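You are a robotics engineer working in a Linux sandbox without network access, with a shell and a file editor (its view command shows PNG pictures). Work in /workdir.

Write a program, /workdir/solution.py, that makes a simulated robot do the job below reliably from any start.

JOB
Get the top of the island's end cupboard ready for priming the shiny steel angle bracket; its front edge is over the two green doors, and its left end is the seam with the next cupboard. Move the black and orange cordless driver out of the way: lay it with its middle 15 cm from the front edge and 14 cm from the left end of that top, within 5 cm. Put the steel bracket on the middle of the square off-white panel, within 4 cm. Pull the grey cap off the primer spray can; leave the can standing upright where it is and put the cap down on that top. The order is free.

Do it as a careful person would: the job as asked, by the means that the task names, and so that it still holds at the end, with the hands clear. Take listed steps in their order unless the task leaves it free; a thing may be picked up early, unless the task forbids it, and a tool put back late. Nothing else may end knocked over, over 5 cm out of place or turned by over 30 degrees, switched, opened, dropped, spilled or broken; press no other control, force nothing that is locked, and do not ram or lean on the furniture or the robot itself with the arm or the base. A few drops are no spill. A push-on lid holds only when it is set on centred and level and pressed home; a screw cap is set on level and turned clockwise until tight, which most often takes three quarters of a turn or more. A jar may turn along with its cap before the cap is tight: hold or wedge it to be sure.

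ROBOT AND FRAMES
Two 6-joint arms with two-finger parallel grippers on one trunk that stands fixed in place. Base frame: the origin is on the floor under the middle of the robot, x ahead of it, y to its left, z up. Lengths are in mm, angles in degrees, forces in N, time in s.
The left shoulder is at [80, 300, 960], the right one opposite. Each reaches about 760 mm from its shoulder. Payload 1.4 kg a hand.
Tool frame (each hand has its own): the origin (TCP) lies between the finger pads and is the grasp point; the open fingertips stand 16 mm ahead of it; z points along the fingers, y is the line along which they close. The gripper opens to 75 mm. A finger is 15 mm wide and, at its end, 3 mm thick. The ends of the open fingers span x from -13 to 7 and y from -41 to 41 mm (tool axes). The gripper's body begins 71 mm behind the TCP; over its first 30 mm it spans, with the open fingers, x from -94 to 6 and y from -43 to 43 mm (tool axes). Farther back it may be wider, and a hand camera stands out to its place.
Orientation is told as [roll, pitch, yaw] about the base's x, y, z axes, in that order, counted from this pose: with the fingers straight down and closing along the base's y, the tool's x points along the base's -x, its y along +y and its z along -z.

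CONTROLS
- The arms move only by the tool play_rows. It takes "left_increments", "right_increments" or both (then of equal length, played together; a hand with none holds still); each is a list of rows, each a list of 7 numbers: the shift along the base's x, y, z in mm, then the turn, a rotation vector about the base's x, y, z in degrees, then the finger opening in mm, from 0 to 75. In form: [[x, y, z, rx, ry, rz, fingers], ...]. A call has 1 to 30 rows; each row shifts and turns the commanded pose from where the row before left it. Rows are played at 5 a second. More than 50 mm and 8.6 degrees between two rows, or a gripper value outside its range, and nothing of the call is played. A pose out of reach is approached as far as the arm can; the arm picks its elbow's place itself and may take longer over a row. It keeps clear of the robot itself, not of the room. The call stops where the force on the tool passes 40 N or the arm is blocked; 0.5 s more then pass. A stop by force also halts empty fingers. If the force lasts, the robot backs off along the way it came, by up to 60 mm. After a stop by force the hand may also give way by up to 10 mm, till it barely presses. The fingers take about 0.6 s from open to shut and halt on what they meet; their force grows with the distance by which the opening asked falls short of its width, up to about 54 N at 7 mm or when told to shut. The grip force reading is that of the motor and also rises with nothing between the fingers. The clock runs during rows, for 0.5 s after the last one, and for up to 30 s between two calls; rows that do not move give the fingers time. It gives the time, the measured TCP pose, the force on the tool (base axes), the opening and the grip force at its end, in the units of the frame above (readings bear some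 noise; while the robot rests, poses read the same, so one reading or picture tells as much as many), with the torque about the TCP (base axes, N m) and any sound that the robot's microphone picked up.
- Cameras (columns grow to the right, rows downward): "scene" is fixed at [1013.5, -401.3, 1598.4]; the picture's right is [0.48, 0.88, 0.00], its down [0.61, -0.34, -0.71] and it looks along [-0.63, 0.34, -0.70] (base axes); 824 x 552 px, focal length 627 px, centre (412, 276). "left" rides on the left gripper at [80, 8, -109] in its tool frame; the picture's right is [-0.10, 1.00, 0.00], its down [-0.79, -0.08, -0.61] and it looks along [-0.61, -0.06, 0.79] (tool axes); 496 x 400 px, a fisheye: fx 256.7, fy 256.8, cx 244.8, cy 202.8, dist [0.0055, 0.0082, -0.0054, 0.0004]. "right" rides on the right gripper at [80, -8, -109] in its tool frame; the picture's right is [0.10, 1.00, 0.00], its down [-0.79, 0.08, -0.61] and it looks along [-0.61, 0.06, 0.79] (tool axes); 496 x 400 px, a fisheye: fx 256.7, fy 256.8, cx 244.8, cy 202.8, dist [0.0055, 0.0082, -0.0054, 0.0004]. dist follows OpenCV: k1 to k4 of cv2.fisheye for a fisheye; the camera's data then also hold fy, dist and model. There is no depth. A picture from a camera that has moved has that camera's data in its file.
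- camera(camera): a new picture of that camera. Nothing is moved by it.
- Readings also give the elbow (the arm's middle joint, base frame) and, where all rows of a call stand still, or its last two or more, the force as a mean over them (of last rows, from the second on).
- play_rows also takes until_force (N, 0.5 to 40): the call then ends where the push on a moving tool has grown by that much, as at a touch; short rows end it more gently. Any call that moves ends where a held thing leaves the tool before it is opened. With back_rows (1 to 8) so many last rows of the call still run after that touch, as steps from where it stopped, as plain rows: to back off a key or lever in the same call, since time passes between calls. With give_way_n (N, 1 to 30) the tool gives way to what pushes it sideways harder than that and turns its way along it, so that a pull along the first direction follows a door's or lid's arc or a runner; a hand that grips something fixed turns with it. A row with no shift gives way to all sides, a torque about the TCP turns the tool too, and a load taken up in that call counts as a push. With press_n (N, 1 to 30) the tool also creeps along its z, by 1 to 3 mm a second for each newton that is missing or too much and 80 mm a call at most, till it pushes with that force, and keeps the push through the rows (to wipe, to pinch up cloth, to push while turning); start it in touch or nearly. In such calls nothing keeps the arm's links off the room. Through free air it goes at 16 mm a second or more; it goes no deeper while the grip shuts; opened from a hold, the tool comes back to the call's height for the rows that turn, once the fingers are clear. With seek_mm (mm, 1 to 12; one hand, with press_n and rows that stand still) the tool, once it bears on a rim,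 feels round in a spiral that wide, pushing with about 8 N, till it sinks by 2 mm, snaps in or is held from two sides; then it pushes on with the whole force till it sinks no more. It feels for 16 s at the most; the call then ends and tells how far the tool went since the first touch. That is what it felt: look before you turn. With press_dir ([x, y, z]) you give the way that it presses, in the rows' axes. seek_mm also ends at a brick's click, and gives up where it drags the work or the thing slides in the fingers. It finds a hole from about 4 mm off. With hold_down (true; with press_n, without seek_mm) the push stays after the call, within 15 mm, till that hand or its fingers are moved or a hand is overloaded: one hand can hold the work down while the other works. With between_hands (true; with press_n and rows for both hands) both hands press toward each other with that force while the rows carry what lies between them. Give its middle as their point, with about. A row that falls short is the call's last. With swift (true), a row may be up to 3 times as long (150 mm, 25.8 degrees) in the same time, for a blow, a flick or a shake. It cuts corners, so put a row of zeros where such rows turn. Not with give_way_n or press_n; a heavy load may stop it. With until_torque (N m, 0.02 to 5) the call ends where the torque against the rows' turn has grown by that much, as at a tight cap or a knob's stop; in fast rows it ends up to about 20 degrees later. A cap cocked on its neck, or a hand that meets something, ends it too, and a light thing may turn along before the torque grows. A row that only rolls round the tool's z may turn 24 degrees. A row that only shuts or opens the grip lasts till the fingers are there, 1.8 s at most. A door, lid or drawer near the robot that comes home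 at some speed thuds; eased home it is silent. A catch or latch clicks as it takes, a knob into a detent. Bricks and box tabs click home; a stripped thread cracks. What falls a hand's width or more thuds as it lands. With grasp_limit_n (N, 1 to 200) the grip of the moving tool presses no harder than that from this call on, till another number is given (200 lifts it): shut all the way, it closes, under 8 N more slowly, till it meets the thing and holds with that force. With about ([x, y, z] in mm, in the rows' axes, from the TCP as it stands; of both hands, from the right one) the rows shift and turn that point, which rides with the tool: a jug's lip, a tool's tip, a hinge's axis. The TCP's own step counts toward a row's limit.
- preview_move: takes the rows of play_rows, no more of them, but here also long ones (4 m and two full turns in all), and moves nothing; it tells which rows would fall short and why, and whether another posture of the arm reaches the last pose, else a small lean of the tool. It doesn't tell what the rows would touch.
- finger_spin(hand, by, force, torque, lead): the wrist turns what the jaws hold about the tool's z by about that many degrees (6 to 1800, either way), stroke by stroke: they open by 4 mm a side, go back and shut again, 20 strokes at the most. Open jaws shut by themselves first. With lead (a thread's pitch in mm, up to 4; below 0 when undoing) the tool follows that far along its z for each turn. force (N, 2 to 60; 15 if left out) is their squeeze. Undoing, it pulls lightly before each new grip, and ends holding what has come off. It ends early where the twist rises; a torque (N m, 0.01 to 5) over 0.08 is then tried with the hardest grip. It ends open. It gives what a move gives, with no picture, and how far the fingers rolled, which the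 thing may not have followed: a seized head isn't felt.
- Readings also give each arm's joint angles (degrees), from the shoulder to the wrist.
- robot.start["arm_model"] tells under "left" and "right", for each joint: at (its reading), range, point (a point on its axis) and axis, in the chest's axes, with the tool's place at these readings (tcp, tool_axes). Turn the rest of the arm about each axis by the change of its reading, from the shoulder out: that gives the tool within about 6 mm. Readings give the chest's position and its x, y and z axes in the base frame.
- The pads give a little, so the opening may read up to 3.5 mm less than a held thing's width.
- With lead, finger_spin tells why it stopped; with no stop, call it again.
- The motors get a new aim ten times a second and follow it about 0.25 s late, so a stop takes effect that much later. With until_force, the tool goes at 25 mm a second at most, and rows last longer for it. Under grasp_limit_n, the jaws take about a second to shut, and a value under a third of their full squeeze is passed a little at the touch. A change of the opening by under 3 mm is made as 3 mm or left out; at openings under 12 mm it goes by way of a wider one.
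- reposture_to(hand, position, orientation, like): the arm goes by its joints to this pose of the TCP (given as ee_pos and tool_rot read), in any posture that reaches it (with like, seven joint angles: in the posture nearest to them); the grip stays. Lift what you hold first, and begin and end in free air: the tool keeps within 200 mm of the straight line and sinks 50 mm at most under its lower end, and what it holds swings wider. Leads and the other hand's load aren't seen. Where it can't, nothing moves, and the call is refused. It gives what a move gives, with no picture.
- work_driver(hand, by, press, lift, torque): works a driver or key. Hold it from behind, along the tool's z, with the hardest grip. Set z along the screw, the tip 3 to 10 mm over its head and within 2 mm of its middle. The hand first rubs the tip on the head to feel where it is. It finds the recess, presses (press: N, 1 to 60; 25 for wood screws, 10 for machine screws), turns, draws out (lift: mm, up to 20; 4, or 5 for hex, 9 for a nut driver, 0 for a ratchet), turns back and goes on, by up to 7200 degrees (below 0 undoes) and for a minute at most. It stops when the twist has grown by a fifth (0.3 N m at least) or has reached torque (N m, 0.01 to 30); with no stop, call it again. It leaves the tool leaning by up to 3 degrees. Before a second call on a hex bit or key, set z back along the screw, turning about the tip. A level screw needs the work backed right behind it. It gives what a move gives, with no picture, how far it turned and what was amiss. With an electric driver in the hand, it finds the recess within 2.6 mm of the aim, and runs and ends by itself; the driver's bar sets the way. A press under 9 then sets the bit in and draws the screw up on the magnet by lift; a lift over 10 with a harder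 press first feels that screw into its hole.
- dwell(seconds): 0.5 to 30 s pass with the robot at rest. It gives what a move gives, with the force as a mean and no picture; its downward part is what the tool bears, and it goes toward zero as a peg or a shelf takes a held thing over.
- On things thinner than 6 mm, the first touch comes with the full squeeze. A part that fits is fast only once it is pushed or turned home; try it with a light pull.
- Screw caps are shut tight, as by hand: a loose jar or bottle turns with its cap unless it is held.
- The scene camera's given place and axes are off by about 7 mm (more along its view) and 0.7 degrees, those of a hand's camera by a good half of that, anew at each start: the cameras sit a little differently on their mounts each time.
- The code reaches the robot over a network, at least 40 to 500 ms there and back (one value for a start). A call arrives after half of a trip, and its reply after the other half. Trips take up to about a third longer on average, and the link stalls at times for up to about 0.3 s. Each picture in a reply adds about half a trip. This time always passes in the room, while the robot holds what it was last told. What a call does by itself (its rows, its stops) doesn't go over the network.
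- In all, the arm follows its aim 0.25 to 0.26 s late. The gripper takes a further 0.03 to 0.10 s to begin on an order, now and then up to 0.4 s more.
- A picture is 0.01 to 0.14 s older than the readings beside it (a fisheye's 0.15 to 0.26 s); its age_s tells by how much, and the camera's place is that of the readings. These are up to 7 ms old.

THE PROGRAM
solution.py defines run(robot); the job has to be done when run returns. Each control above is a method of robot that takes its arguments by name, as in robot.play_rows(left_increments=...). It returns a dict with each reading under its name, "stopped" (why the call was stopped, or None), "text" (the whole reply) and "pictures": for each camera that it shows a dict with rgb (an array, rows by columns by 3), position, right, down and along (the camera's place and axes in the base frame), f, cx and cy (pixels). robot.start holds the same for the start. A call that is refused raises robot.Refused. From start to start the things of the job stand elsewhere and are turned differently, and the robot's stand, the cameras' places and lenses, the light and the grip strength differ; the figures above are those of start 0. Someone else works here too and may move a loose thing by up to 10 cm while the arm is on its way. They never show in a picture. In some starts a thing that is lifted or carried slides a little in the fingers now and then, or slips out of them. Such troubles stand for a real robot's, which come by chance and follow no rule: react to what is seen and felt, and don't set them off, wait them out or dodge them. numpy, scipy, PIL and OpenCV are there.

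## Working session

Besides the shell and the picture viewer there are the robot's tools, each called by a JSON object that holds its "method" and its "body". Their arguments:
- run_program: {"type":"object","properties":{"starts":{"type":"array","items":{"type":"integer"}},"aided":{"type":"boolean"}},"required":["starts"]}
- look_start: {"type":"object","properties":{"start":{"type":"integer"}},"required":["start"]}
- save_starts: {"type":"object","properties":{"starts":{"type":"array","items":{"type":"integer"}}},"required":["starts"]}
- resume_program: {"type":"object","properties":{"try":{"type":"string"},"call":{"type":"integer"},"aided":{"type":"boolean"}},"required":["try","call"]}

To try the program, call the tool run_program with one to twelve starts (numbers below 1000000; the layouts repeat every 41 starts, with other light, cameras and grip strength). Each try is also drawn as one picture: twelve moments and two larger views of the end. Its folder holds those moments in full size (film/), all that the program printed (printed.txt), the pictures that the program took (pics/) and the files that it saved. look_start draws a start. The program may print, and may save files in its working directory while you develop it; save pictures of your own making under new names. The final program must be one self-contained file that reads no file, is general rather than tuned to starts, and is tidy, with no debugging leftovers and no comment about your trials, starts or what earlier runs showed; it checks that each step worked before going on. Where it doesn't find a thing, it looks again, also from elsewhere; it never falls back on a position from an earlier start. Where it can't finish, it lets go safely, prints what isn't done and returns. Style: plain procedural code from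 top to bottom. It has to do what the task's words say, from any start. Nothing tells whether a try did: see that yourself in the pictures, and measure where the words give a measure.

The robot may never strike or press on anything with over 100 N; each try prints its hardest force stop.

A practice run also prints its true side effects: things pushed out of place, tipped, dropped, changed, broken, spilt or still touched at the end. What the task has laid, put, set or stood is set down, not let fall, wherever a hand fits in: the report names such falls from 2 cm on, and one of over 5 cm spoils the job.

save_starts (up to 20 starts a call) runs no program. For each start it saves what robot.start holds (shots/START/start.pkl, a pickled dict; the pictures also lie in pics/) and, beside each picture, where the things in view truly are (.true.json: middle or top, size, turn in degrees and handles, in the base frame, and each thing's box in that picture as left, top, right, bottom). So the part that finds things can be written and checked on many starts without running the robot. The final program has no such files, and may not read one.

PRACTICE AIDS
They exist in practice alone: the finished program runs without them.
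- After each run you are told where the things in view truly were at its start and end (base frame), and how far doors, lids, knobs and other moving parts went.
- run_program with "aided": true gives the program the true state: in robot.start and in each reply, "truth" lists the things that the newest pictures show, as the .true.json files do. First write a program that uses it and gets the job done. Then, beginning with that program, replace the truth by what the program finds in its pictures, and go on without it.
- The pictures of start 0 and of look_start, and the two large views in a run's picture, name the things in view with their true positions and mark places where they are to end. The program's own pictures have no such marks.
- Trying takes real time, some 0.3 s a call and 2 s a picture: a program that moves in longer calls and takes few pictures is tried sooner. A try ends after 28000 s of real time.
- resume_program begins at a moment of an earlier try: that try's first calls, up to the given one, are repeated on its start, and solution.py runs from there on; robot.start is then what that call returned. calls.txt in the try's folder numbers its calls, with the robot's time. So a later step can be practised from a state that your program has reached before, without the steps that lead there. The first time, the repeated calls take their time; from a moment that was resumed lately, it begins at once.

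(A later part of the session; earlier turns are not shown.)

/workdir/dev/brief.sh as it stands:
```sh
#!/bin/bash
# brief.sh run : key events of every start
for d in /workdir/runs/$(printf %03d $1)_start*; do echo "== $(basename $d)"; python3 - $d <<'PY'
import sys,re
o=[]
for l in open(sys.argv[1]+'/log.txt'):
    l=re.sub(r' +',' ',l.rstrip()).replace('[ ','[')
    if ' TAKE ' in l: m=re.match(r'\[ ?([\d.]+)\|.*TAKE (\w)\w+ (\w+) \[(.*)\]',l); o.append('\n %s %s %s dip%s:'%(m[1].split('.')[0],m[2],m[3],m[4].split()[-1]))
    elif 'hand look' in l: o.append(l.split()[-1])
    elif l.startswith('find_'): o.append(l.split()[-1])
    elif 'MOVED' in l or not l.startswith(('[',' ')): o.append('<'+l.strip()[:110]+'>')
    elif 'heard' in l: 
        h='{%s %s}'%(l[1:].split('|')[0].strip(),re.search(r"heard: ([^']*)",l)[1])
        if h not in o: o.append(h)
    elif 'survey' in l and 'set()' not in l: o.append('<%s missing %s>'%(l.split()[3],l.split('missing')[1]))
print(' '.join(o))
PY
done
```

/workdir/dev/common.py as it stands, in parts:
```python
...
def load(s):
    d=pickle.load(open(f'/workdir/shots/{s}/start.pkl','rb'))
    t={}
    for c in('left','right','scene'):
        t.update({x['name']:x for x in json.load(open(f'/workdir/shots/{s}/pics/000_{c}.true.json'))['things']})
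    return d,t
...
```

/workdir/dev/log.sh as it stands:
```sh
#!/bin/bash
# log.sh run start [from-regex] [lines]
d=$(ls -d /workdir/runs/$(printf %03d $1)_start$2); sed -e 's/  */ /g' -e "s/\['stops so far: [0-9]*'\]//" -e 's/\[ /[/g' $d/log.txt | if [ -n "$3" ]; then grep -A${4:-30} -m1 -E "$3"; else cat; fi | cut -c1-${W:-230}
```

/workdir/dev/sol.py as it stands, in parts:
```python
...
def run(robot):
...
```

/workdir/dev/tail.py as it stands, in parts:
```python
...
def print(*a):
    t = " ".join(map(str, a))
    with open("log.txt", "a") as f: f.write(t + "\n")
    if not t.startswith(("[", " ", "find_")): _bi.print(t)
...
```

{"method": "run_program", "body": {"starts": [5,6,7,8,9,10,11,12]}}

```text
start 5: the program ran to its end; ended at 265 s after 116 calls; force stops 0; side effects: none; picture: runs/013_start5/film.png
truly, at the start (base frame, mm): cordless driver middle [389.0, 105.0, 903.0], turned -18.0 degrees; island end cupboard top top [450.0, 7.0, 870.0], turned -90.0 degrees; steel bracket middle [343.0, -267.0, 895.0], turned 109.0 degrees; primed panel middle [500.0, -200.0, 879.0], turned -90.0 degrees; spray can middle [568.0, 6.0, 959.0], turned -131.0 degrees; tool battery middle [437.0, 213.0, 908.0], turned -18.0 degrees; battery one release catch middle [491.0, 193.0, 907.0], turned to -0.0 degrees (shut 0.0, open 12.0); cordless driver trigger middle [413.0, 87.0, 902.0], slid to -0.0 (shut 0.0, open 9.0); cordless driver direction switch middle [329.0, 26.0, 899.0], slid to 0.0 (shut 0.0, open 14.0); cordless driver chuck middle [462.0, 22.0, 900.0], turned to 0.0 degrees (shut 0.0, open 360.0); lid middle [568.0, 6.0, 1043.0], turned -131.0 degrees
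truly, at the end (base frame, mm): cordless driver middle [438.0, 276.0, 903.0], turned 1.0 degrees; island end cupboard top top [450.0, 7.0, 870.0], turned -90.0 degrees; steel bracket middle [506.0, -202.0, 913.0], turned 110.0 degrees; primed panel middle [500.0, -200.0, 879.0], turned -90.0 degrees; spray can middle [564.0, 5.0, 959.0], turned -132.0 degrees; tool battery middle [448.0, 393.0, 908.0], turned 1.0 degrees; battery one release catch middle [506.0, 393.0, 907.0], turned to -0.0 degrees (shut 0.0, open 12.0); cordless driver trigger middle [467.0, 266.0, 902.0], slid to -0.0 (shut 0.0, open 9.0); cordless driver direction switch middle [408.0, 181.0, 899.0], slid to 0.0 (shut 0.0, open 14.0); cordless driver chuck middle [535.0, 221.0, 900.0], turned to -0.6 degrees (shut 0.0, open 360.0)
truly, parts that move: battery one release catch turns from 0 (shut) to 12 (open) degrees: -0 at the start, -0 to -0 on the way, -0 at the end; cordless driver trigger slides from 0 (shut) to 9 (open) mm: -0 at the start, -0 to -0 on the way, -0 at the end; cordless driver direction switch slides from 0 (shut) to 14 (open) mm: 0 at the start, 0 to 0 on the way, 0 at the end; cordless driver chuck turns from 0 (shut) to 360 (open) degrees: 0 at the start, -0.6 to 0 on the way, -0.6 at the end; island inner door turns from 0 (shut) to 100 (open) degrees: 0 at the start, 0 to 0 on the way, 0 at the end; island end door turns from 0 (shut) to 100 (open) degrees: 0 at the start, 0 to 0 on the way, 0 at the end
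all done

start 6: the program ran to its end; ended at 265 s after 115 calls; force stops 0; side effects: none; picture: runs/013_start6/film.png
truly, at the start (base frame, mm): cordless driver middle [389.0, 55.0, 903.0], turned -18.0 degrees; island end cupboard top top [450.0, -43.0, 870.0], turned -90.0 degrees; steel bracket middle [350.0, -200.0, 895.0], turned -90.0 degrees; primed panel middle [504.0, -258.0, 879.0], turned -95.0 degrees; spray can middle [553.0, 43.0, 959.0], turned -79.0 degrees; tool battery middle [437.0, 163.0, 908.0], turned -18.0 degrees; battery one release catch middle [491.0, 143.0, 907.0], turned to -0.0 degrees (shut 0.0, open 12.0); cordless driver trigger middle [413.0, 37.0, 902.0], slid to -0.0 (shut 0.0, open 9.0); cordless driver direction switch middle [329.0, -24.0, 899.0], slid to 0.0 (shut 0.0, open 14.0); lid middle [553.0, 43.0, 1043.0], turned -79.0 degrees; cordless driver chuck middle [462.0, -28.0, 900.0], turned to 0.0 degrees (shut 0.0, open 360.0)
truly, at the end (base frame, mm): cordless driver middle [438.0, 212.0, 903.0], turned -13.0 degrees; island end cupboard top top [450.0, -43.0, 870.0], turned -90.0 degrees; steel bracket middle [511.0, -254.0, 913.0], turned -89.0 degrees; primed panel middle [504.0, -258.0, 879.0], turned -95.0 degrees; spray can middle [556.0, 45.0, 959.0], turned -79.0 degrees; tool battery middle [477.0, 323.0, 908.0], turned -13.0 degrees; battery one release catch middle [532.0, 308.0, 907.0], turned to -0.0 degrees (shut 0.0, open 12.0); cordless driver trigger middle [463.0, 195.0, 902.0], slid to -0.0 (shut 0.0, open 9.0); cordless driver direction switch middle [385.0, 128.0, 899.0], slid to 0.0 (shut 0.0, open 14.0)
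truly, parts that move: battery one release catch turns from 0 (shut) to 12 (open) degrees: -0 at the start, -0 to -0 on the way, -0 at the end; cordless driver trigger slides from 0 (shut) to 9 (open) mm: -0 at the start, -0 to -0 on the way, -0 at the end; cordless driver direction switch slides from 0 (shut) to 14 (open) mm: 0 at the start, 0 to 0 on the way, 0 at the end; cordless driver chuck turns from 0 (shut) to 360 (open) degrees: 0 at the start, 0 to 0.4 on the way, 0.4 at the end; island inner door turns from 0 (shut) to 100 (open) degrees: 0 at the start, 0 to 0 on the way, 0 at the end; island end door turns from 0 (shut) to 100 (open) degrees: 0 at the start, 0 to 0 on the way, 0 at the end
all done

start 7: the program ran to its end; ended at 259 s after 114 calls; force stops 0; side effects: none; picture: runs/013_start7/film.png
truly, at the start (base frame, mm): cordless driver middle [389.0, 5.0, 903.0], turned -18.0 degrees; island end cupboard top top [450.0, -93.0, 870.0], turned -90.0 degrees; steel bracket middle [350.0, -250.0, 895.0], turned -90.0 degrees; primed panel middle [516.0, -326.0, 879.0], turned 79.0 degrees; spray can middle [575.0, -86.0, 959.0], turned 77.0 degrees; tool battery middle [437.0, 113.0, 908.0], turned -18.0 degrees; battery one release catch middle [491.0, 93.0, 907.0], turned to -0.0 degrees (shut 0.0, open 12.0); cordless driver trigger middle [413.0, -13.0, 902.0], slid to -0.0 (shut 0.0, open 9.0); cordless driver direction switch middle [329.0, -74.0, 899.0], slid to 0.0 (shut 0.0, open 14.0); cordless driver chuck middle [462.0, -78.0, 900.0], turned to 0.0 degrees (shut 0.0, open 360.0)
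truly, at the end (base frame, mm): cordless driver middle [431.0, 175.0, 903.0], turned -14.0 degrees; island end cupboard top top [450.0, -93.0, 870.0], turned -90.0 degrees; steel bracket middle [529.0, -330.0, 913.0], turned -90.0 degrees; primed panel middle [516.0, -326.0, 879.0], turned 79.0 degrees; spray can middle [575.0, -86.0, 959.0], turned 76.0 degrees; tool battery middle [470.0, 286.0, 908.0], turned -14.0 degrees; battery one release catch middle [526.0, 271.0, 907.0], turned to -0.0 degrees (shut 0.0, open 12.0); cordless driver trigger middle [456.0, 158.0, 902.0], slid to -0.0 (shut 0.0, open 9.0); cordless driver direction switch middle [377.0, 92.0, 899.0], slid to 0.0 (shut 0.0, open 14.0); lid middle [393.0, -88.0, 895.0], turned 119.0 degrees
truly, parts that move: battery one release catch turns from 0 (shut) to 12 (open) degrees: -0 at the start, -0 to -0 on the way, -0 at the end; cordless driver trigger slides from 0 (shut) to 9 (open) mm: -0 at the start, -0 to -0 on the way, -0 at the end; cordless driver direction switch slides from 0 (shut) to 14 (open) mm: 0 at the start, 0 to 0 on the way, 0 at the end; cordless driver chuck turns from 0 (shut) to 360 (open) degrees: 0 at the start, -0.5 to 0 on the way, -0.5 at the end; island inner door turns from 0 (shut) to 100 (open) degrees: 0 at the start, 0 to 0 on the way, 0 at the end; island end door turns from 0 (shut) to 100 (open) degrees: 0 at the start, 0 to 0 on the way, 0 at the end
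all done

start 8: the program ran to its end; ended at 281 s after 116 calls; force stops 0; side effects: none; picture: runs/013_start8/film.png
truly, at the start (base frame, mm): cordless driver middle [389.0, 55.0, 903.0], turned -18.0 degrees; island end cupboard top top [450.0, -43.0, 870.0], turned -90.0 degrees; steel bracket middle [350.0, -200.0, 895.0], turned -90.0 degrees; primed panel middle [524.0, -199.0, 879.0], turned -99.0 degrees; spray can middle [556.0, -21.0, 959.0], turned -120.0 degrees; tool battery middle [437.0, 163.0, 908.0], turned -18.0 degrees; battery one release catch middle [491.0, 143.0, 907.0], turned to -0.0 degrees (shut 0.0, open 12.0); cordless driver trigger middle [413.0, 37.0, 902.0], slid to -0.0 (shut 0.0, open 9.0); cordless driver direction switch middle [329.0, -24.0, 899.0], slid to 0.0 (shut 0.0, open 14.0); cordless driver chuck middle [462.0, -28.0, 900.0], turned to 0.0 degrees (shut 0.0, open 360.0); lid middle [556.0, -21.0, 1043.0], turned -120.0 degrees
truly, at the end (base frame, mm): cordless driver middle [433.0, 221.0, 903.0], turned -13.0 degrees; island end cupboard top top [450.0, -43.0, 870.0], turned -90.0 degrees; steel bracket middle [527.0, -193.0, 913.0], turned -91.0 degrees; primed panel middle [524.0, -199.0, 879.0], turned -99.0 degrees; spray can middle [563.0, -19.0, 959.0], turned -123.0 degrees; tool battery middle [472.0, 332.0, 908.0], turned -13.0 degrees; battery one release catch middle [528.0, 317.0, 907.0], turned to -0.0 degrees (shut 0.0, open 12.0); cordless driver trigger middle [459.0, 205.0, 902.0], slid to -0.0 (shut 0.0, open 9.0); cordless driver direction switch middle [380.0, 137.0, 899.0], slid to 0.0 (shut 0.0, open 14.0); cordless driver chuck middle [513.0, 144.0,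 900.0], turned to 0.4 degrees (shut 0.0, open 360.0)
truly, parts that move: battery one release catch turns from 0 (shut) to 12 (open) degrees: -0 at the start, -0 to -0 on the way, -0 at the end; cordless driver trigger slides from 0 (shut) to 9 (open) mm: -0 at the start, -0 to -0 on the way, -0 at the end; cordless driver direction switch slides from 0 (shut) to 14 (open) mm: 0 at the start, 0 to 0 on the way, 0 at the end; cordless driver chuck turns from 0 (shut) to 360 (open) degrees: 0 at the start, 0 to 0.4 on the way, 0.4 at the end; island inner door turns from 0 (shut) to 100 (open) degrees: 0 at the start, 0 to 0 on the way, 0 at the end; island end door turns from 0 (shut) to 100 (open) degrees: 0 at the start, 0 to 0 on the way, 0 at the end
all done

start 9: the program ran to its end; ended at 295 s after 116 calls; force stops 0; side effects: none; picture: runs/013_start9/film.png
truly, at the start (base frame, mm): cordless driver middle [389.0, 55.0, 903.0], turned -18.0 degrees; island end cupboard top top [450.0, -43.0, 870.0], turned -90.0 degrees; steel bracket middle [359.0, -145.0, 895.0], turned -25.0 degrees; primed panel middle [492.0, -311.0, 879.0], turned -179.0 degrees; spray can middle [535.0, -117.0, 959.0], turned -55.0 degrees; tool battery middle [437.0, 163.0, 908.0], turned -18.0 degrees; battery one release catch middle [491.0, 143.0, 907.0], turned to -0.0 degrees (shut 0.0, open 12.0); cordless driver trigger middle [413.0, 37.0, 902.0], slid to -0.0 (shut 0.0, open 9.0); cordless driver direction switch middle [329.0, -24.0, 899.0], slid to 0.0 (shut 0.0, open 14.0); cordless driver chuck middle [462.0, -28.0, 900.0], turned to 0.0 degrees (shut 0.0, open 360.0)
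truly, at the end (base frame, mm): cordless driver middle [426.0, 219.0, 903.0], turned -14.0 degrees; island end cupboard top top [450.0, -43.0, 870.0], turned -90.0 degrees; steel bracket middle [495.0, -307.0, 913.0], turned -25.0 degrees; primed panel middle [492.0, -311.0, 879.0], turned -179.0 degrees; spray can middle [539.0, -118.0, 959.0], turned -53.0 degrees; tool battery middle [465.0, 330.0, 908.0], turned -14.0 degrees; battery one release catch middle [521.0, 314.0, 907.0], turned to -0.0 degrees (shut 0.0, open 12.0); cordless driver trigger middle [451.0, 202.0, 902.0], slid to -0.0 (shut 0.0, open 9.0); cordless driver direction switch middle [372.0, 135.0, 899.0], slid to 0.0 (shut 0.0, open 14.0); cordless driver chuck middle [505.0, 141.0, 900.0], turned to -0.3 degrees (shut 0.0, open 360.0); lid middle [372.0, -64.0, 895.0], turned -95.0 degrees
truly, parts that move: battery one release catch turns from 0 (shut) to 12 (open) degrees: -0 at the start, -0 to -0 on the way, -0 at the end; cordless driver trigger slides from 0 (shut) to 9 (open) mm: -0 at the start, -0 to -0 on the way, -0 at the end; cordless driver direction switch slides from 0 (shut) to 14 (open) mm: 0 at the start, 0 to 0 on the way, 0 at the end; cordless driver chuck turns from 0 (shut) to 360 (open) degrees: 0 at the start, -0.3 to 0 on the way, -0.3 at the end; island inner door turns from 0 (shut) to 100 (open) degrees: 0 at the start, 0 to 0 on the way, 0 at the end; island end door turns from 0 (shut) to 100 (open) degrees: 0 at the start, 0 to 0 on the way, 0 at the end
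all done

start 10: the program ran to its end; ended at 287 s after 110 calls; force stops 0; side effects: none; picture: runs/013_start10/film.png
truly, at the start (base frame, mm): cordless driver middle [389.0, 55.0, 903.0], turned -18.0 degrees; island end cupboard top top [450.0, -43.0, 870.0], turned -90.0 degrees; steel bracket middle [346.0, -135.0, 895.0], turned -89.0 degrees; primed panel middle [462.0, -360.0, 879.0], turned 6.0 degrees; spray can middle [561.0, -175.0, 959.0], turned 53.0 degrees; tool battery middle [437.0, 163.0, 908.0], turned -18.0 degrees; battery one release catch middle [491.0, 143.0, 907.0], turned to -0.0 degrees (shut 0.0, open 12.0); cordless driver trigger middle [413.0, 37.0, 902.0], slid to -0.0 (shut 0.0, open 9.0); cordless driver direction switch middle [329.0, -24.0, 899.0], slid to 0.0 (shut 0.0, open 14.0); cordless driver chuck middle [462.0, -28.0, 900.0], turned to 0.0 degrees (shut 0.0, open 360.0); lid middle [561.0, -175.0, 1043.0], turned 53.0 degrees
truly, at the end (base frame, mm): cordless driver middle [421.0, 220.0, 903.0], turned 2.0 degrees; island end cupboard top top [450.0, -43.0, 870.0], turned -90.0 degrees; steel bracket middle [472.0, -364.0, 913.0], turned -88.0 degrees; primed panel middle [462.0, -360.0, 879.0], turned 6.0 degrees; spray can middle [563.0, -176.0, 959.0], turned 57.0 degrees; tool battery middle [430.0, 338.0, 908.0], turned 2.0 degrees; battery one release catch middle [488.0, 338.0, 907.0], turned to -0.0 degrees (shut 0.0, open 12.0); cordless driver trigger middle [450.0, 211.0, 902.0], slid to -0.0 (shut 0.0, open 9.0); lid middle [456.0, -157.0, 895.0], turned 40.0 degrees; cordless driver direction switch middle [392.0, 125.0, 899.0], slid to 0.0 (shut 0.0, open 14.0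); cordless driver chuck middle [518.0, 166.0, 900.0], turned to -0.4 degrees (shut 0.0, open 360.0)
truly, parts that move: battery one release catch turns from 0 (shut) to 12 (open) degrees: -0 at the start, -0 to -0 on the way, -0 at the end; cordless driver trigger slides from 0 (shut) to 9 (open) mm: -0 at the start, -0 to -0 on the way, -0 at the end; cordless driver direction switch slides from 0 (shut) to 14 (open) mm: 0 at the start, 0 to 0 on the way, 0 at the end; cordless driver chuck turns from 0 (shut) to 360 (open) degrees: 0 at the start, -0.4 to 0 on the way, -0.4 at the end; island inner door turns from 0 (shut) to 100 (open) degrees: 0 at the start, 0 to 0 on the way, 0 at the end; island end door turns from 0 (shut) to 100 (open) degrees: 0 at the start, 0 to 0 on the way, 0 at the end
all done

start 11: the program ran to its end; ended at 266 s after 113 calls; force stops 0; side effects: none; picture: runs/013_start11/film.png
truly, at the start (base frame, mm): cordless driver middle [389.0, 105.0, 903.0], turned -18.0 degrees; island end cupboard top top [450.0, 7.0, 870.0], turned -90.0 degrees; steel bracket middle [345.0, -169.0, 895.0], turned 92.0 degrees; primed panel middle [515.0, -209.0, 879.0], turned -7.0 degrees; spray can middle [574.0, -22.0, 959.0], turned 163.0 degrees; tool battery middle [437.0, 213.0, 908.0], turned -18.0 degrees; battery one release catch middle [491.0, 193.0, 907.0], turned to -0.0 degrees (shut 0.0, open 12.0); cordless driver trigger middle [413.0, 87.0, 902.0], slid to -0.0 (shut 0.0, open 9.0); cordless driver direction switch middle [329.0, 26.0, 899.0], slid to 0.0 (shut 0.0, open 14.0); cordless driver chuck middle [462.0, 22.0, 900.0], turned to 0.0 degrees (shut 0.0, open 360.0); lid middle [574.0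, -22.0, 1043.0], turned 163.0 degrees
truly, at the end (base frame, mm): cordless driver middle [435.0, 274.0, 903.0], turned -14.0 degrees; island end cupboard top top [450.0, 7.0, 870.0], turned -90.0 degrees; steel bracket middle [520.0, -207.0, 913.0], turned 91.0 degrees; primed panel middle [515.0, -209.0, 879.0], turned -7.0 degrees; spray can middle [577.0, -23.0, 959.0], turned 164.0 degrees; lid middle [368.0, -334.0, 895.0], turned 120.0 degrees; tool battery middle [475.0, 385.0, 908.0], turned -14.0 degrees; cordless driver direction switch middle [381.0, 191.0, 899.0], slid to 0.0 (shut 0.0, open 14.0); cordless driver trigger middle [460.0, 257.0, 902.0], slid to -0.0 (shut 0.0, open 9.0); battery one release catch middle [530.0, 369.0, 907.0], turned to -0.0 degrees (shut 0.0, open 12.0); cordless driver chuck middle [514.0, 196.0, 900.0], turned to 0.0 degrees (shut 0.0, open 360.0)
truly, parts that move: battery one release catch turns from 0 (shut) to 12 (open) degrees: -0 at the start, -0 to -0 on the way, -0 at the end; cordless driver trigger slides from 0 (shut) to 9 (open) mm: -0 at the start, -0 to -0 on the way, -0 at the end; cordless driver direction switch slides from 0 (shut) to 14 (open) mm: 0 at the start, 0 to 0 on the way, 0 at the end; cordless driver chuck turns from 0 (shut) to 360 (open) degrees: 0 at the start, -0.1 to 0 on the way, 0 at the end; island inner door turns from 0 (shut) to 100 (open) degrees: 0 at the start, 0 to 0 on the way, 0 at the end; island end door turns from 0 (shut) to 100 (open) degrees: 0 at the start, 0 to 0 on the way, 0 at the end
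all done

start 12: the program ran to its end; ended at 319 s after 145 calls; force stops 0; side effects: none; picture: runs/013_start12/film.png
truly, at the start (base frame, mm): cordless driver middle [439.0, 5.0, 903.0], turned -18.0 degrees; island end cupboard top top [500.0, -93.0, 870.0], turned -90.0 degrees; steel bracket middle [393.0, -264.0, 895.0], turned 87.0 degrees; primed panel middle [551.0, -335.0, 879.0], turned -92.0 degrees; spray can middle [492.0, -164.0, 959.0], turned -93.0 degrees; cordless driver direction switch middle [379.0, -74.0, 899.0], slid to 0.0 (shut 0.0, open 14.0); tool battery middle [487.0, 113.0, 908.0], turned -18.0 degrees; lid middle [492.0, -164.0, 1043.0], turned -93.0 degrees; cordless driver chuck middle [512.0, -78.0, 900.0], turned to 0.0 degrees (shut 0.0, open 360.0); battery one release catch middle [541.0, 93.0, 907.0], turned to -0.0 degrees (shut 0.0, open 12.0); cordless driver trigger middle [463.0, -13.0, 902.0], slid to -0.0 (shut 0.0, open 9.0); island end door middle [350.0, -300.0, 479.0], turned to 0.0 degrees (shut 0.0, open 100.0); island inner door middle [350.0, 117.0, 479.0], turned to 0.0 degrees (shut 0.0, open 100.0)
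truly, at the end (base frame, mm): cordless driver middle [485.0, 176.0, 903.0], turned -8.0 degrees; island end cupboard top top [500.0, -93.0, 870.0], turned -90.0 degrees; steel bracket middle [561.0, -334.0, 913.0], turned 73.0 degrees; primed panel middle [552.0, -334.0, 879.0], turned -92.0 degrees; spray can middle [494.0, -164.0, 959.0], turned -92.0 degrees; lid middle [419.0, -447.0, 895.0], turned -151.0 degrees; tool battery middle [513.0, 290.0, 908.0], turned -8.0 degrees; battery one release catch middle [570.0, 280.0, 907.0], turned to -0.0 degrees (shut 0.0, open 12.0); cordless driver trigger middle [511.0, 162.0, 902.0], slid to -0.0 (shut 0.0, open 9.0); cordless driver direction switch middle [439.0, 88.0, 899.0], slid to 0.0 (shut 0.0, open 14.0)
truly, parts that move: cordless driver direction switch slides from 0 (shut) to 14 (open) mm: 0 at the start, 0 to 0 on the way, 0 at the end; cordless driver chuck turns from 0 (shut) to 360 (open) degrees: 0 at the start, -1.1 to 0 on the way, -1.1 at the end; battery one release catch turns from 0 (shut) to 12 (open) degrees: -0 at the start, -0 to -0 on the way, -0 at the end; cordless driver trigger slides from 0 (shut) to 9 (open) mm: -0 at the start, -0 to -0 on the way, -0 at the end; island end door turns from 0 (shut) to 100 (open) degrees: 0 at the start, 0 to 0 on the way, 0 at the end; island inner door turns from 0 (shut) to 100 (open) degrees: 0 at the start, 0 to 0 on the way, 0 at the end
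all done
```

```bash
cd /workdir; dev/brief.sh 13; for s in 5 6 7 8 9 10 11 12; do grep survey runs/013_start$s/log.txt | tail -1 | sed 's/\.0//g' | cut -c20-250; done
```

```text
== 013_start10
0.86 0.98 0.88 0.70 
 25 l driver dip82.: 0.85 0.82 0.81 
 92 l can dip7.: 0.84 0.87 0.86 
 133 r can dip42.: 0.87 0.84 0.81 {170.9 pop} 
 224 r bracket dip50.: 0.89 0.86 0.85 <all done>
== 013_start11
0.76 0.99 0.87 0.69 
 26 l driver dip82.: 0.87 0.81 0.82 
 90 l can dip7.: 0.77 0.84 0.81 
 117 r can dip18.: 0.80 0.82 0.79 {158.8 pop} 
 206 r bracket dip50.: 0.74 0.76 0.75 <all done>
== 013_start12
0.88 0.93 0.73 0.62 
 27 l driver dip75.: 0.88 0.83 0.82 
 91 l driver dip82.: 0.85 0.80 0.78 
 157 l can dip7.: 0.92 0.89 0.87 
 184 r can dip34.: 0.84 0.81 0.73 {219.9 pop} 
 265 r bracket dip50.: 0.90 0.89 0.88 <all done>
== 013_start5
0.77 0.89 0.90 0.69 
 24 l driver dip82.: 0.86 0.85 0.83 
 92 r can dip12.: 0.92 0.88 0.83 
 123 l can dip18.: 0.79 0.68 0.66 {161.1 pop} 
 211 r bracket dip50.: 0.80 0.74 0.76 <all done>
== 013_start6
0.89 0.91 0.75 0.67 
 24 l driver dip82.: 0.86 0.81 0.80 
 89 r can dip12.: 0.93 0.93 0.86 
 123 l can dip26.: 0.84 0.73 0.66 {161.6 pop} 
 213 r bracket dip50.: 0.89 0.86 0.84 <all done>
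== 013_start7
0.86 0.83 0.81 0.69 
 25 l driver dip75.: 0.88 0.86 0.84 
 90 r can dip12.: 0.87 0.82 0.73 
 124 l can dip26.: 0.77 0.72 0.68 {155.7 pop} 
 207 r bracket dip50.: 0.78 0.76 0.77 <all done>
== 013_start8
0.92 0.87 0.89 0.73 
 25 l driver dip82.: 0.83 0.83 0.81 
 99 r can dip12.: 0.97 0.91 0.86 
 134 l can dip18.: 0.76 0.67 0.66 {174.3 pop} 
 222 r bracket dip50.: 0.86 0.87 0.84 <all done>
== 013_start9
0.91 0.89 0.81 0.73 
 24 l driver dip82.: 0.88 0.83 0.83 
 95 l can dip7.: 0.91 0.87 0.88 
 133 r can dip34.: 0.92 0.92 0.86 {179.4 pop} 
 232 r bracket dip50.: 0.89 0.86 0.84 <all done>
38 scene {'top': [298, 426, 870, 0], 'panel': [500, -200, 870, 0], 'driver': [438, 278, 870, 1], 'open can': [565, 7, 870, 0], 'cap': [354, 16, 870, 42], 'bracket': [506, -202, 888, 110]} missing set()
38 scene {'top': [302, 372, 870, 0], 'panel': [503, -250, 870, 86], 'driver': [436, 214, 870, -13], 'open can': [554, 50, 870, -0], 'cap': [406, 32, 870, 87], 'bracket': [509, -247, 888, 91]} missing set()
38 scene {'top': [302, 326, 870, 0], 'panel': [518, -324, 870, 79], 'driver': [432, 174, 870, -13], 'open can': [577, -85, 870, 0], 'cap': [394, -88, 870, 45], 'bracket': [531, -327, 888, 90]} missing set()
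38 scene {'top': [300, 374, 870, 0], 'panel': [524, -200, 870, 81], 'driver': [433, 220, 870, -13], 'open can': [561, -21, 870, -0], 'cap': [361, -33, 870, 42], 'bracket': [526, -195, 888, 89]} missing set()
38 scene {'top': [306, 378, 870, 0], 'panel': [492, -309, 870, 1], 'driver': [425, 220, 870, -13], 'open can': [539, -116, 870, -0], 'cap': [371, -62, 870, -42], 'bracket': [496, -305, 888, 155]} missing set()
38 scene {'top': [296, 368, 870, 0], 'panel': [461, -362, 870, 5], 'driver': [421, 218, 870, 2], 'open can': [561, -179, 870, -0], 'cap': [455, -159, 870, -14], 'bracket': [471, -365, 888, 93]} missing set()
 scene {'top': [302, 426, 870, 0], 'panel': [515, -210, 870, 83], 'driver': [435, 274, 870, -14], 'open can': [577, -23, 870, -0], 'cap': [367, -335, 870, -43], 'bracket': [519, -208, 888, 92]} missing set()
47 scene {'top': [352, 326, 870, 0], 'panel': [552, -332, 870, -2], 'driver': [485, 173, 870, -8], 'open can': [494, -164, 870, -0], 'cap': [419, -445, 870, -57], 'bracket': [561, -331, 888, 72]} missing set()
```

```bash
cd /workdir && cat > dev/ends.py <<'EOF'
"""Montage of the last scene picture of every start of a run."""
import sys,glob,cv2,numpy as np,re
ims=[]
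for r in sys.argv[1:]:
  for d in sorted(glob.glob('/workdir/runs/%03d_start*'%int(r)),key=lambda d:int(d.split('start')[1])):
    p=sorted(glob.glob(d+'/pics/*scene.png'))[-1]; im=cv2.imread(p)[90:530,200:760]; im=cv2.resize(im,(420,330),interpolation=cv2.INTER_AREA)
    cv2.putText(im,d.split('/')[-1],(5,18),0,0.6,(0,0,255),2); ims.append(im)
ims+=[ims[0]*0]*(-len(ims)%4)
cv2.imwrite('/workdir/dev/c.png',np.vstack([np.hstack(ims[i:i+4]) for i in range(0,len(ims),4)]))
EOF
python3 dev/ends.py 13
```

```text
(no output)
```

View /workdir/dev/c.png

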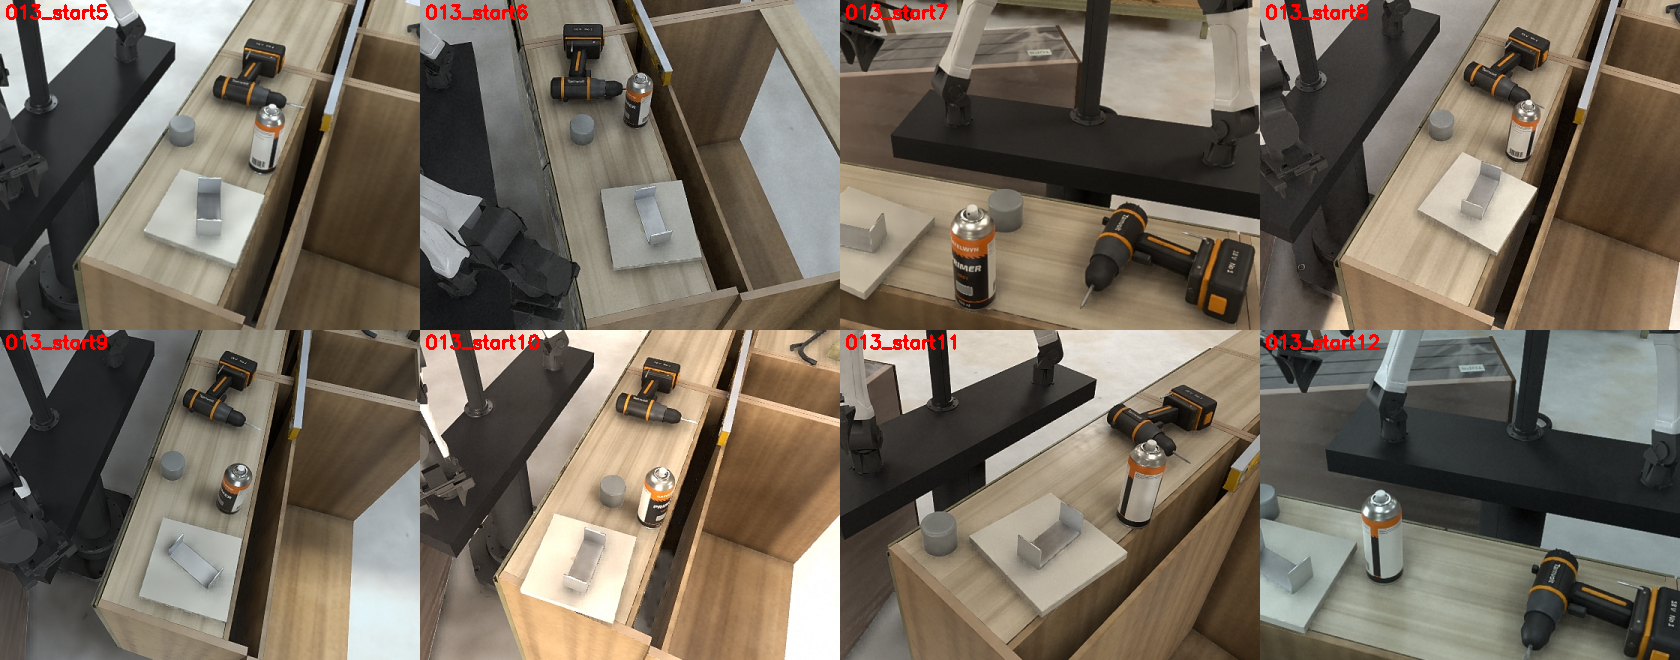

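```bash
cd /workdir && W=170 dev/log.sh 13 10 "hand look 11" 26; W=210 dev/log.sh 13 12 "hand look 11" 30; python3 -c "
import json
for t in json.load(open('shots/0/pics/000_scene.true.json'))['things']: print(t)" | cut -c1-220
```

```text
 hand look 11 driver [390.4 58.7 869.7 341.5 0.7 -3.1] [-0.2 0.7 -0.1 0. -0.4 0.5] 0.81
[53.4| 26] l 5 [399.6 92.9 899.1 -108.3 1.2 80. ] miss [0.8 1.2 -1.6 0.2 -0.2 -0.3] F [1.7 -0.4 1.8] w 75.0 
[55.1| 26] l 1 [398.8 93.2 899.4 -109. 1. 79.9] miss [-0.8 0.3 0.3 -0.7 -0.2 -0.1] F [2.2 0.3 2.3] w 43.6 
[58.4| 26] l 10 [398.6 93. 900.8 -109. 1. 79.4] miss [-18.5 14.5 -38.9 0.1 -8. 2.3] F [0.3 1.8 -10.9] w 43.2 
[60.6| 26] l 5 [394.4 91.1 922.8 -108.3 -0.8 79.4] miss [-4.4 -2.1 -12.6 0.7 -1.8 -0.5] F [-6.5 4.9 -19.3] w 42.1 
[62.3| 26] l 2 [397.2 91.9 927.2 -109. -0.5 79.8] miss [-1.6 -1.3 -8.2 0. -1.5 -0.1] F [-3. 2.4 -19.4] w 42.1 
[62.3| 26] LAY left driver [-2.5 41.5 29.4 -90.9 1. 79.9] [435.3 214.6 870. -3.1] 86
[62.3| 26] route left [409.8 146.6 929.9 -104. 0. 79.8] [422.4 201.4 932.7 -99. 0.5 79.9] [435. 256.1 935.4 -94. 1. 79.9] {'top': 26}
[66.5| 26] l 15 [434.7 246.3 935. -93.6 0.8 79.1] miss [-0.3 -9.8 -0.4 0.3 -0.2 -0.8] F [5. -1.1 -16.8] w 42.1 
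[68.2| 26] l 2 [436.5 254. 936.9 -94.5 1.3 79.1] miss [1.5 -2.1 1.5 -0.5 0.3 -0.8] F [6.6 -1.3 -15.8] w 42.1 
[71.7| 27] l 5 [429.7 256.7 912.3 -94.4 0.7 79.9] miss [-5.3 0.6 0.9 -0.4 -0.3 0. ] F [9.3 -0.9 -15.8] w 42.1 
[73.4| 27] l 2 [429.4 256.6 908. -94.3 0.9 79.9] miss [-0.3 -0.1 2.7 0. 0.2 -0. ] F [2.7 -0.5 -16.5] w 42.1 
[75.0| 27] l 2 [429.1 256.8 904.2 -94.3 1.1 79.9] miss [-0.6 0.1 -1.1 0.1 0.4 -0. ] F [6.7 -0.9 -13.7] w 42.1 
[76.6| 27] l 2 [428.9 256.6 903.7 -94.3 1.6 79.8] miss [-0.8 -0.1 -1.6 0.1 0.9 -0.1] F [7.3 -0.1 -10.6] w 42.1 
[78.5| 27] l 3 [425.1 257.3 903.7 -94.4 0.7 79.8] miss [-4.6 0.6 -20. 0. -0. -0.1] F [-0.9 -0. -19.4] w 42.1 
[81.8| 27] l 10 [421.9 258.9 900.9 -93.9 -0.3 80. ] miss [-3.2 1.6 -2.8 0.5 -1. 0.2] F [0.1 0.2 -7.2] w 42.0 
[83.4| 27] l 1 [430.1 261.4 908.6 -94.1 1.6 81.3] miss [8.2 2.5 7.7 -0.2 1.9 1.3] F [0.8 -0. -3. ] w 75.0 
[86.7| 27] l 10 [434.3 271.8 1015.2 -94.3 4.1 81.2] miss [5.6 -2.6 10.6 -0.2 2.5 -0.1] F [-2.5 -0.4 -1.3] w 75.0 
[86.7| 27] route left [364.5 327.9 1030.1 -52.8 2.7 75.8] [294.8 383.9 1045.1 -11.4 1.4 70.4] [225. 440. 1060. 30. 0. 65.] {'reach': 22}
[92.8| 27] l 24 [226.6 441.4 1062.2 29.6 0.1 65.6] miss [1.6 1.4 2.2 -0.4 0.1 0.6] F [2.6 1. 3.4] w 75.0 
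 low scene look 13 open can [577.1 -175.6 870. -0. 0. -0. ] 0.44
[92.8| 36] survey 14 scene {'top': [296.0, 368.0, 870.0, 0.0], 'can': [560.0, -178.0, 870.0, -0.0], 'panel': [461.0, -363.0, 870.0, 5.0], 'bracket': [342.0, -136.0, 870.0
[92.8| 37] plan left [-0.7 3.9 108.5 -80. 0. 7. ] right [-0.5 -0.6 176.7 50. 0. 42. ]
[92.8| 37] TAKE left can [-0.7 3.9 108.5 -80. 0. 7. ]
[92.8| 37] route left [329.4 275.3 1057.9 -3.4 -0.4 48.6] [456.6 42.4 1055.5 -49.6 -0.2 23.9] [541.4 -71.1 1003.3 -80. 0. 7. ] {}
[113.8| 37] l 38 [537.5 -70.3 1004.3 -79.9 -0.5 7. ] miss [-3.9 0.8 1. 0.1 -0.5 -0. ] F [-7.9 2.8 -0.5] w 75.0 
 hand look 16 can [564.9 -173.4 866.4 -3.5 0.7 -0.1] [4.7 4.3 -3.6 -3.5 0.7 -0.1] 0.84
 hand look 11 driver [438.3 -7.1 881.4 340.2 -0.5 5.4] [-0.1 -0.5 0. 0.2 -0.2 0.4] 0.82
[53.4| 29] l 5 [448.8 23.9 921.7 -110.1 13.8 76.6] miss [0.9 -1.9 9.3 0.1 0.9 -0.7] F [0.3 0.5 2.1] w 74.9 
[54.7| 29] l 2 [447.2 25.7 910.6 -110.1 12.8 77.5] miss [-0.7 -0.1 -1.8 0.1 -0.1 0.2] F [-2.3 2. 0.8] w 74.9 
[56.1| 29] l 1 [445. 27.4 910.9 -111. 12.1 77.8] miss [-2.2 1.7 0.3 -0.9 -0.7 0.3] F [1.7 0.2 2.8] w 44.6 
[59.1| 29] l 10 [446.8 28.6 914.6 -110.9 12.6 78.1] miss [-27.6 20. -59.8 -0.3 -12.1 3. ] F [1.5 1.1 -10.2] w 44.6 
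[61.0| 29] l 5 [448. 26.1 932.4 -110.4 11.8 78.6] miss [3. -1.3 -14.5 0.6 -0.4 0.7] F [-7. 5.5 -19.6] w 42.2 
[62.4| 29] l 2 [446.5 25.6 943.8 -110.6 11.4 78. ] miss [1.5 -1.8 -3.1 0.4 -0.8 0.1] F [0.6 -0.4 -17.5] w 42.2 
[62.4| 29] LAY left driver [-1.6 23.8 40.9 -93.2 12.1 77.8] [488.3 175.6 870. -17.4] 66
[62.4| 29] route left [462.3 83.3 944.8 -110.6 11.6 77.9] [478.1 141.1 945.9 -110.6 11.9 77.9] [493.9 198.8 946.9 -110.6 12.1 77.8] {}
[66.4| 29] l 15 [492.3 195. 940.8 -108.7 10.8 75. ] miss [-1.6 -3.8 -6.1 1.9 -1.3 -2.8] F [0.5 -0.5 -19.7] w 42.2 
[67.8| 29] l 2 [494.8 195.8 946.9 -111. 12.1 76.2] miss [0.9 -3. 0. -0.4 0. -1.6] F [10.9 -2. -15.3] w 42.2 
[70.7| 30] l 5 [489.4 199.3 925.3 -111.1 11.9 77.6] miss [-4.5 0.5 2.4 -0.5 -0.2 -0.2] F [10.2 -1.9 -15.8] w 42.2 
[72.0| 30] l 2 [489.6 199.6 921.7 -111. 12.3 77.7] miss [0.2 0.3 3.4 0.1 0.4 0.1] F [10.8 -2.1 -13.5] w 42.2 
[73.4| 30] l 2 [489.4 199.7 921.2 -111.1 13. 77.9] miss [0. 0.4 2.9 -0. 1.1 0.3] F [9.6 -1.8 -13.3] w 42.2 
[74.8| 30] l 2 [489.4 199.8 920.5 -111.1 13.7 78.1] miss [0. 0.5 2.2 -0. 1.8 0.4] F [9.8 -1.7 -10.2] w 41.9 
[76.5| 30] l 4 [483.6 200.3 922.8 -111.2 12.3 77.8] miss [-5.8 1. -17.7 -0.1 0.4 0.2] F [-4.5 1. -20.1] w 41.9 
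[79.5| 30] l 10 [477.4 202.4 914.9 -110.9 10.1 77.7] miss [-6.2 2.1 -7.9 0.2 -2.3 -0.1] F [2.4 -0.4 -6.5] w 41.9 
[80.9| 30] l 1 [483.9 200. 925. -111. 12. 77.9] miss [6.5 -2.4 10.1 -0.1 2. 0.2] F [1.8 -0.4 -2.8] w 74.9 
[84.0| 30] l 11 [478.2 219.2 1031.8 -111.3 14.8 77.8] miss [4.1 -3.6 13.5 -0.3 2.7 -0.1] F [-4. -0.4 -2.7] w 74.9 
[84.0| 30] route left [393.8 292.8 1041.2 -64.2 9.8 73.5] [309.4 366.4 1050.6 -17.1 4.9 69.3] [225. 440. 1060. 30. 0. 65.] {}
[91.6| 30] l 30 [228.4 439.7 1059.2 29.4 -0.3 64.7] miss [3.4 -0.3 -0.8 -0.6 -0.3 -0.3] F [0.4 0. 0.9] w 74.9 
[91.6| 39] survey 14 scene {'top': [352.0, 326.0, 870.0, 0.0], 'can': [493.0, -163.0, 870.0, -0.0], 'panel': [552.0, -333.0, 870.0, -2.0], 'bracket': [391.0, -261.0, 870.0, 90.0], 'driver': [467.0, 170.0, 870.0
[91.6| 40] TAKE left driver [-2.5 34. 31. -90. 8. 82. ]
[91.6| 40] route left [305.6 366.9 1044.8 -14.3 2.5 70.5] [382.9 294.1 1030.4 -58.1 5.2 76.2] [460.1 221.4 1016. -101.8 8. 82. ] {}
[108.3| 40] l 27 [456.8 222.5 1017.3 -100.9 8.7 81.4] miss [-3.3 1.1 1.3 0.9 0.7 -0.6] F [-1.9 0.5 -0.8] w 74.9 
 hand look 16 driver [467.1 167.5 878.6 345.9 -2. 4.2] [0.3 -2.8 8.6 -2.4 -2. 4.2] 0.85
[113.8| 43] l 7 [469.4 213.2 967.2 -104.7 10.8 85.2] miss [2.2 1.3 -3.2 -0. -0.8 0.2] F [5.3 -1.1 2.1] w 74.9 
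 hand look 18 driver [468.1 166.7 880.2 346. -2.1 4.2] [1.1 -0.8 1.6 0.1 -0.1 -0. ] 0.80
[117.7| 45] l 3 [470.4 205.2 944.9 -105. 11.7 85.2] miss [-0.5 -0.8 0.4 -0.4 0.1 0.1] F [4.2 -0.6 1.5] w 74.9 
 hand look 20 driver [468.4 165.8 880.4 345.9 -2.6 3.9] [0.2 -0.8 0.3 -0.1 -0.4 -0.2] 0.78
[121.8| 47] l 5 [474.4 198.9 919.2 -104.7 12.3 85.2] miss [-0.1 -0.7 7.8 0. 1.1 -0.3] F [-0.4 0.4 1.7] w 74.9 
{'name': 'cordless driver', 'centre': [389.0, 55.0, 903.0], 'size': [145.0, 66.0, 176.0], 'yaw': -18.0, 'tilt': 88, 'foot_top_z': [866.0, 939.0], 'box': [424, 218, 546, 299]}
{'name': 'island end cupboard top', 'top': [450.0, -43.0, 870.0], 'size': [812.0, 260.0], 'yaw': -90.0}
{'name': 'steel bracket', 'centre': [345.0, -161.0, 895.0], 'size': [120.0, 50.0, 50.0], 'yaw': -94.0, 'tilt': 0, 'foot_top_z': [870.0, 920.0], 'box': [308, 252, 392, 316]}
{'name': 'primed panel', 'centre': [489.0, -254.0, 879.0], 'size': [200.0, 200.0, 18.0], 'yaw': 89.0, 'tilt': 0, 'foot_top_z': [870.0, 888.0], 'box': [242, 304, 429, 468]}
{'name': 'spray can', 'centre': [576.0, -17.0, 959.0], 'size': [66.0, 66.0, 179.0], 'yaw': -80.0, 'tilt': 0, 'foot_top_z': [870.0, 1048.0], 'box': [485, 294, 545, 382]}
{'name': 'tool battery', 'centre': [437.0, 163.0, 908.0], 'size': [112.0, 74.0, 58.0], 'yaw': -18.0, 'tilt': 88, 'foot_top_z': [869.0, 946.0], 'box': [529, 210, 584, 287]}
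{'name': 'battery one release catch', 'centre': [491.0, 143.0, 907.0], 'handles': [[495.0, 146.0, 908.0]], 'moves': 'turns', 'axis': [-0.01, -0.04, 1.0], 'pivot': [486.0, 133.0, 907.0], 'now': -0.0, 'shut_open': [0.0, 12
{'name': 'cordless driver trigger', 'centre': [413.0, 37.0, 902.0], 'handles': [[420.0, 35.0, 902.0]], 'moves': 'slides', 'axis': [-0.95, 0.31, 0.0], 'now': -0.0, 'shut_open': [0.0, 9.0], 'box': [472, 260, 490, 273]}
{'name': 'cordless driver direction switch', 'centre': [329.0, -24.0, 899.0], 'handles': [[329.0, -25.0, 899.0]], 'moves': 'slides', 'axis': [0.95, -0.31, 0.0], 'now': 0.0, 'shut_open': [0.0, 14.0], 'box': [419, 244, 426
{'name': 'cordless driver chuck', 'centre': [462.0, -28.0, 900.0], 'moves': 'turns', 'axis': [0.95, -0.31, 0.0], 'pivot': [440.0, -21.0, 900.0], 'now': 0.0, 'shut_open': [0.0, 360.0], 'box': [445, 281, 476, 338]}
{'name': 'lid', 'centre': [576.0, -17.0, 1043.0], 'size': [66.0, 66.0, 51.0], 'yaw': -80.0, 'tilt': 0, 'foot_top_z': [1017.0, 1068.0], 'box': [495, 248, 551, 311]}
```

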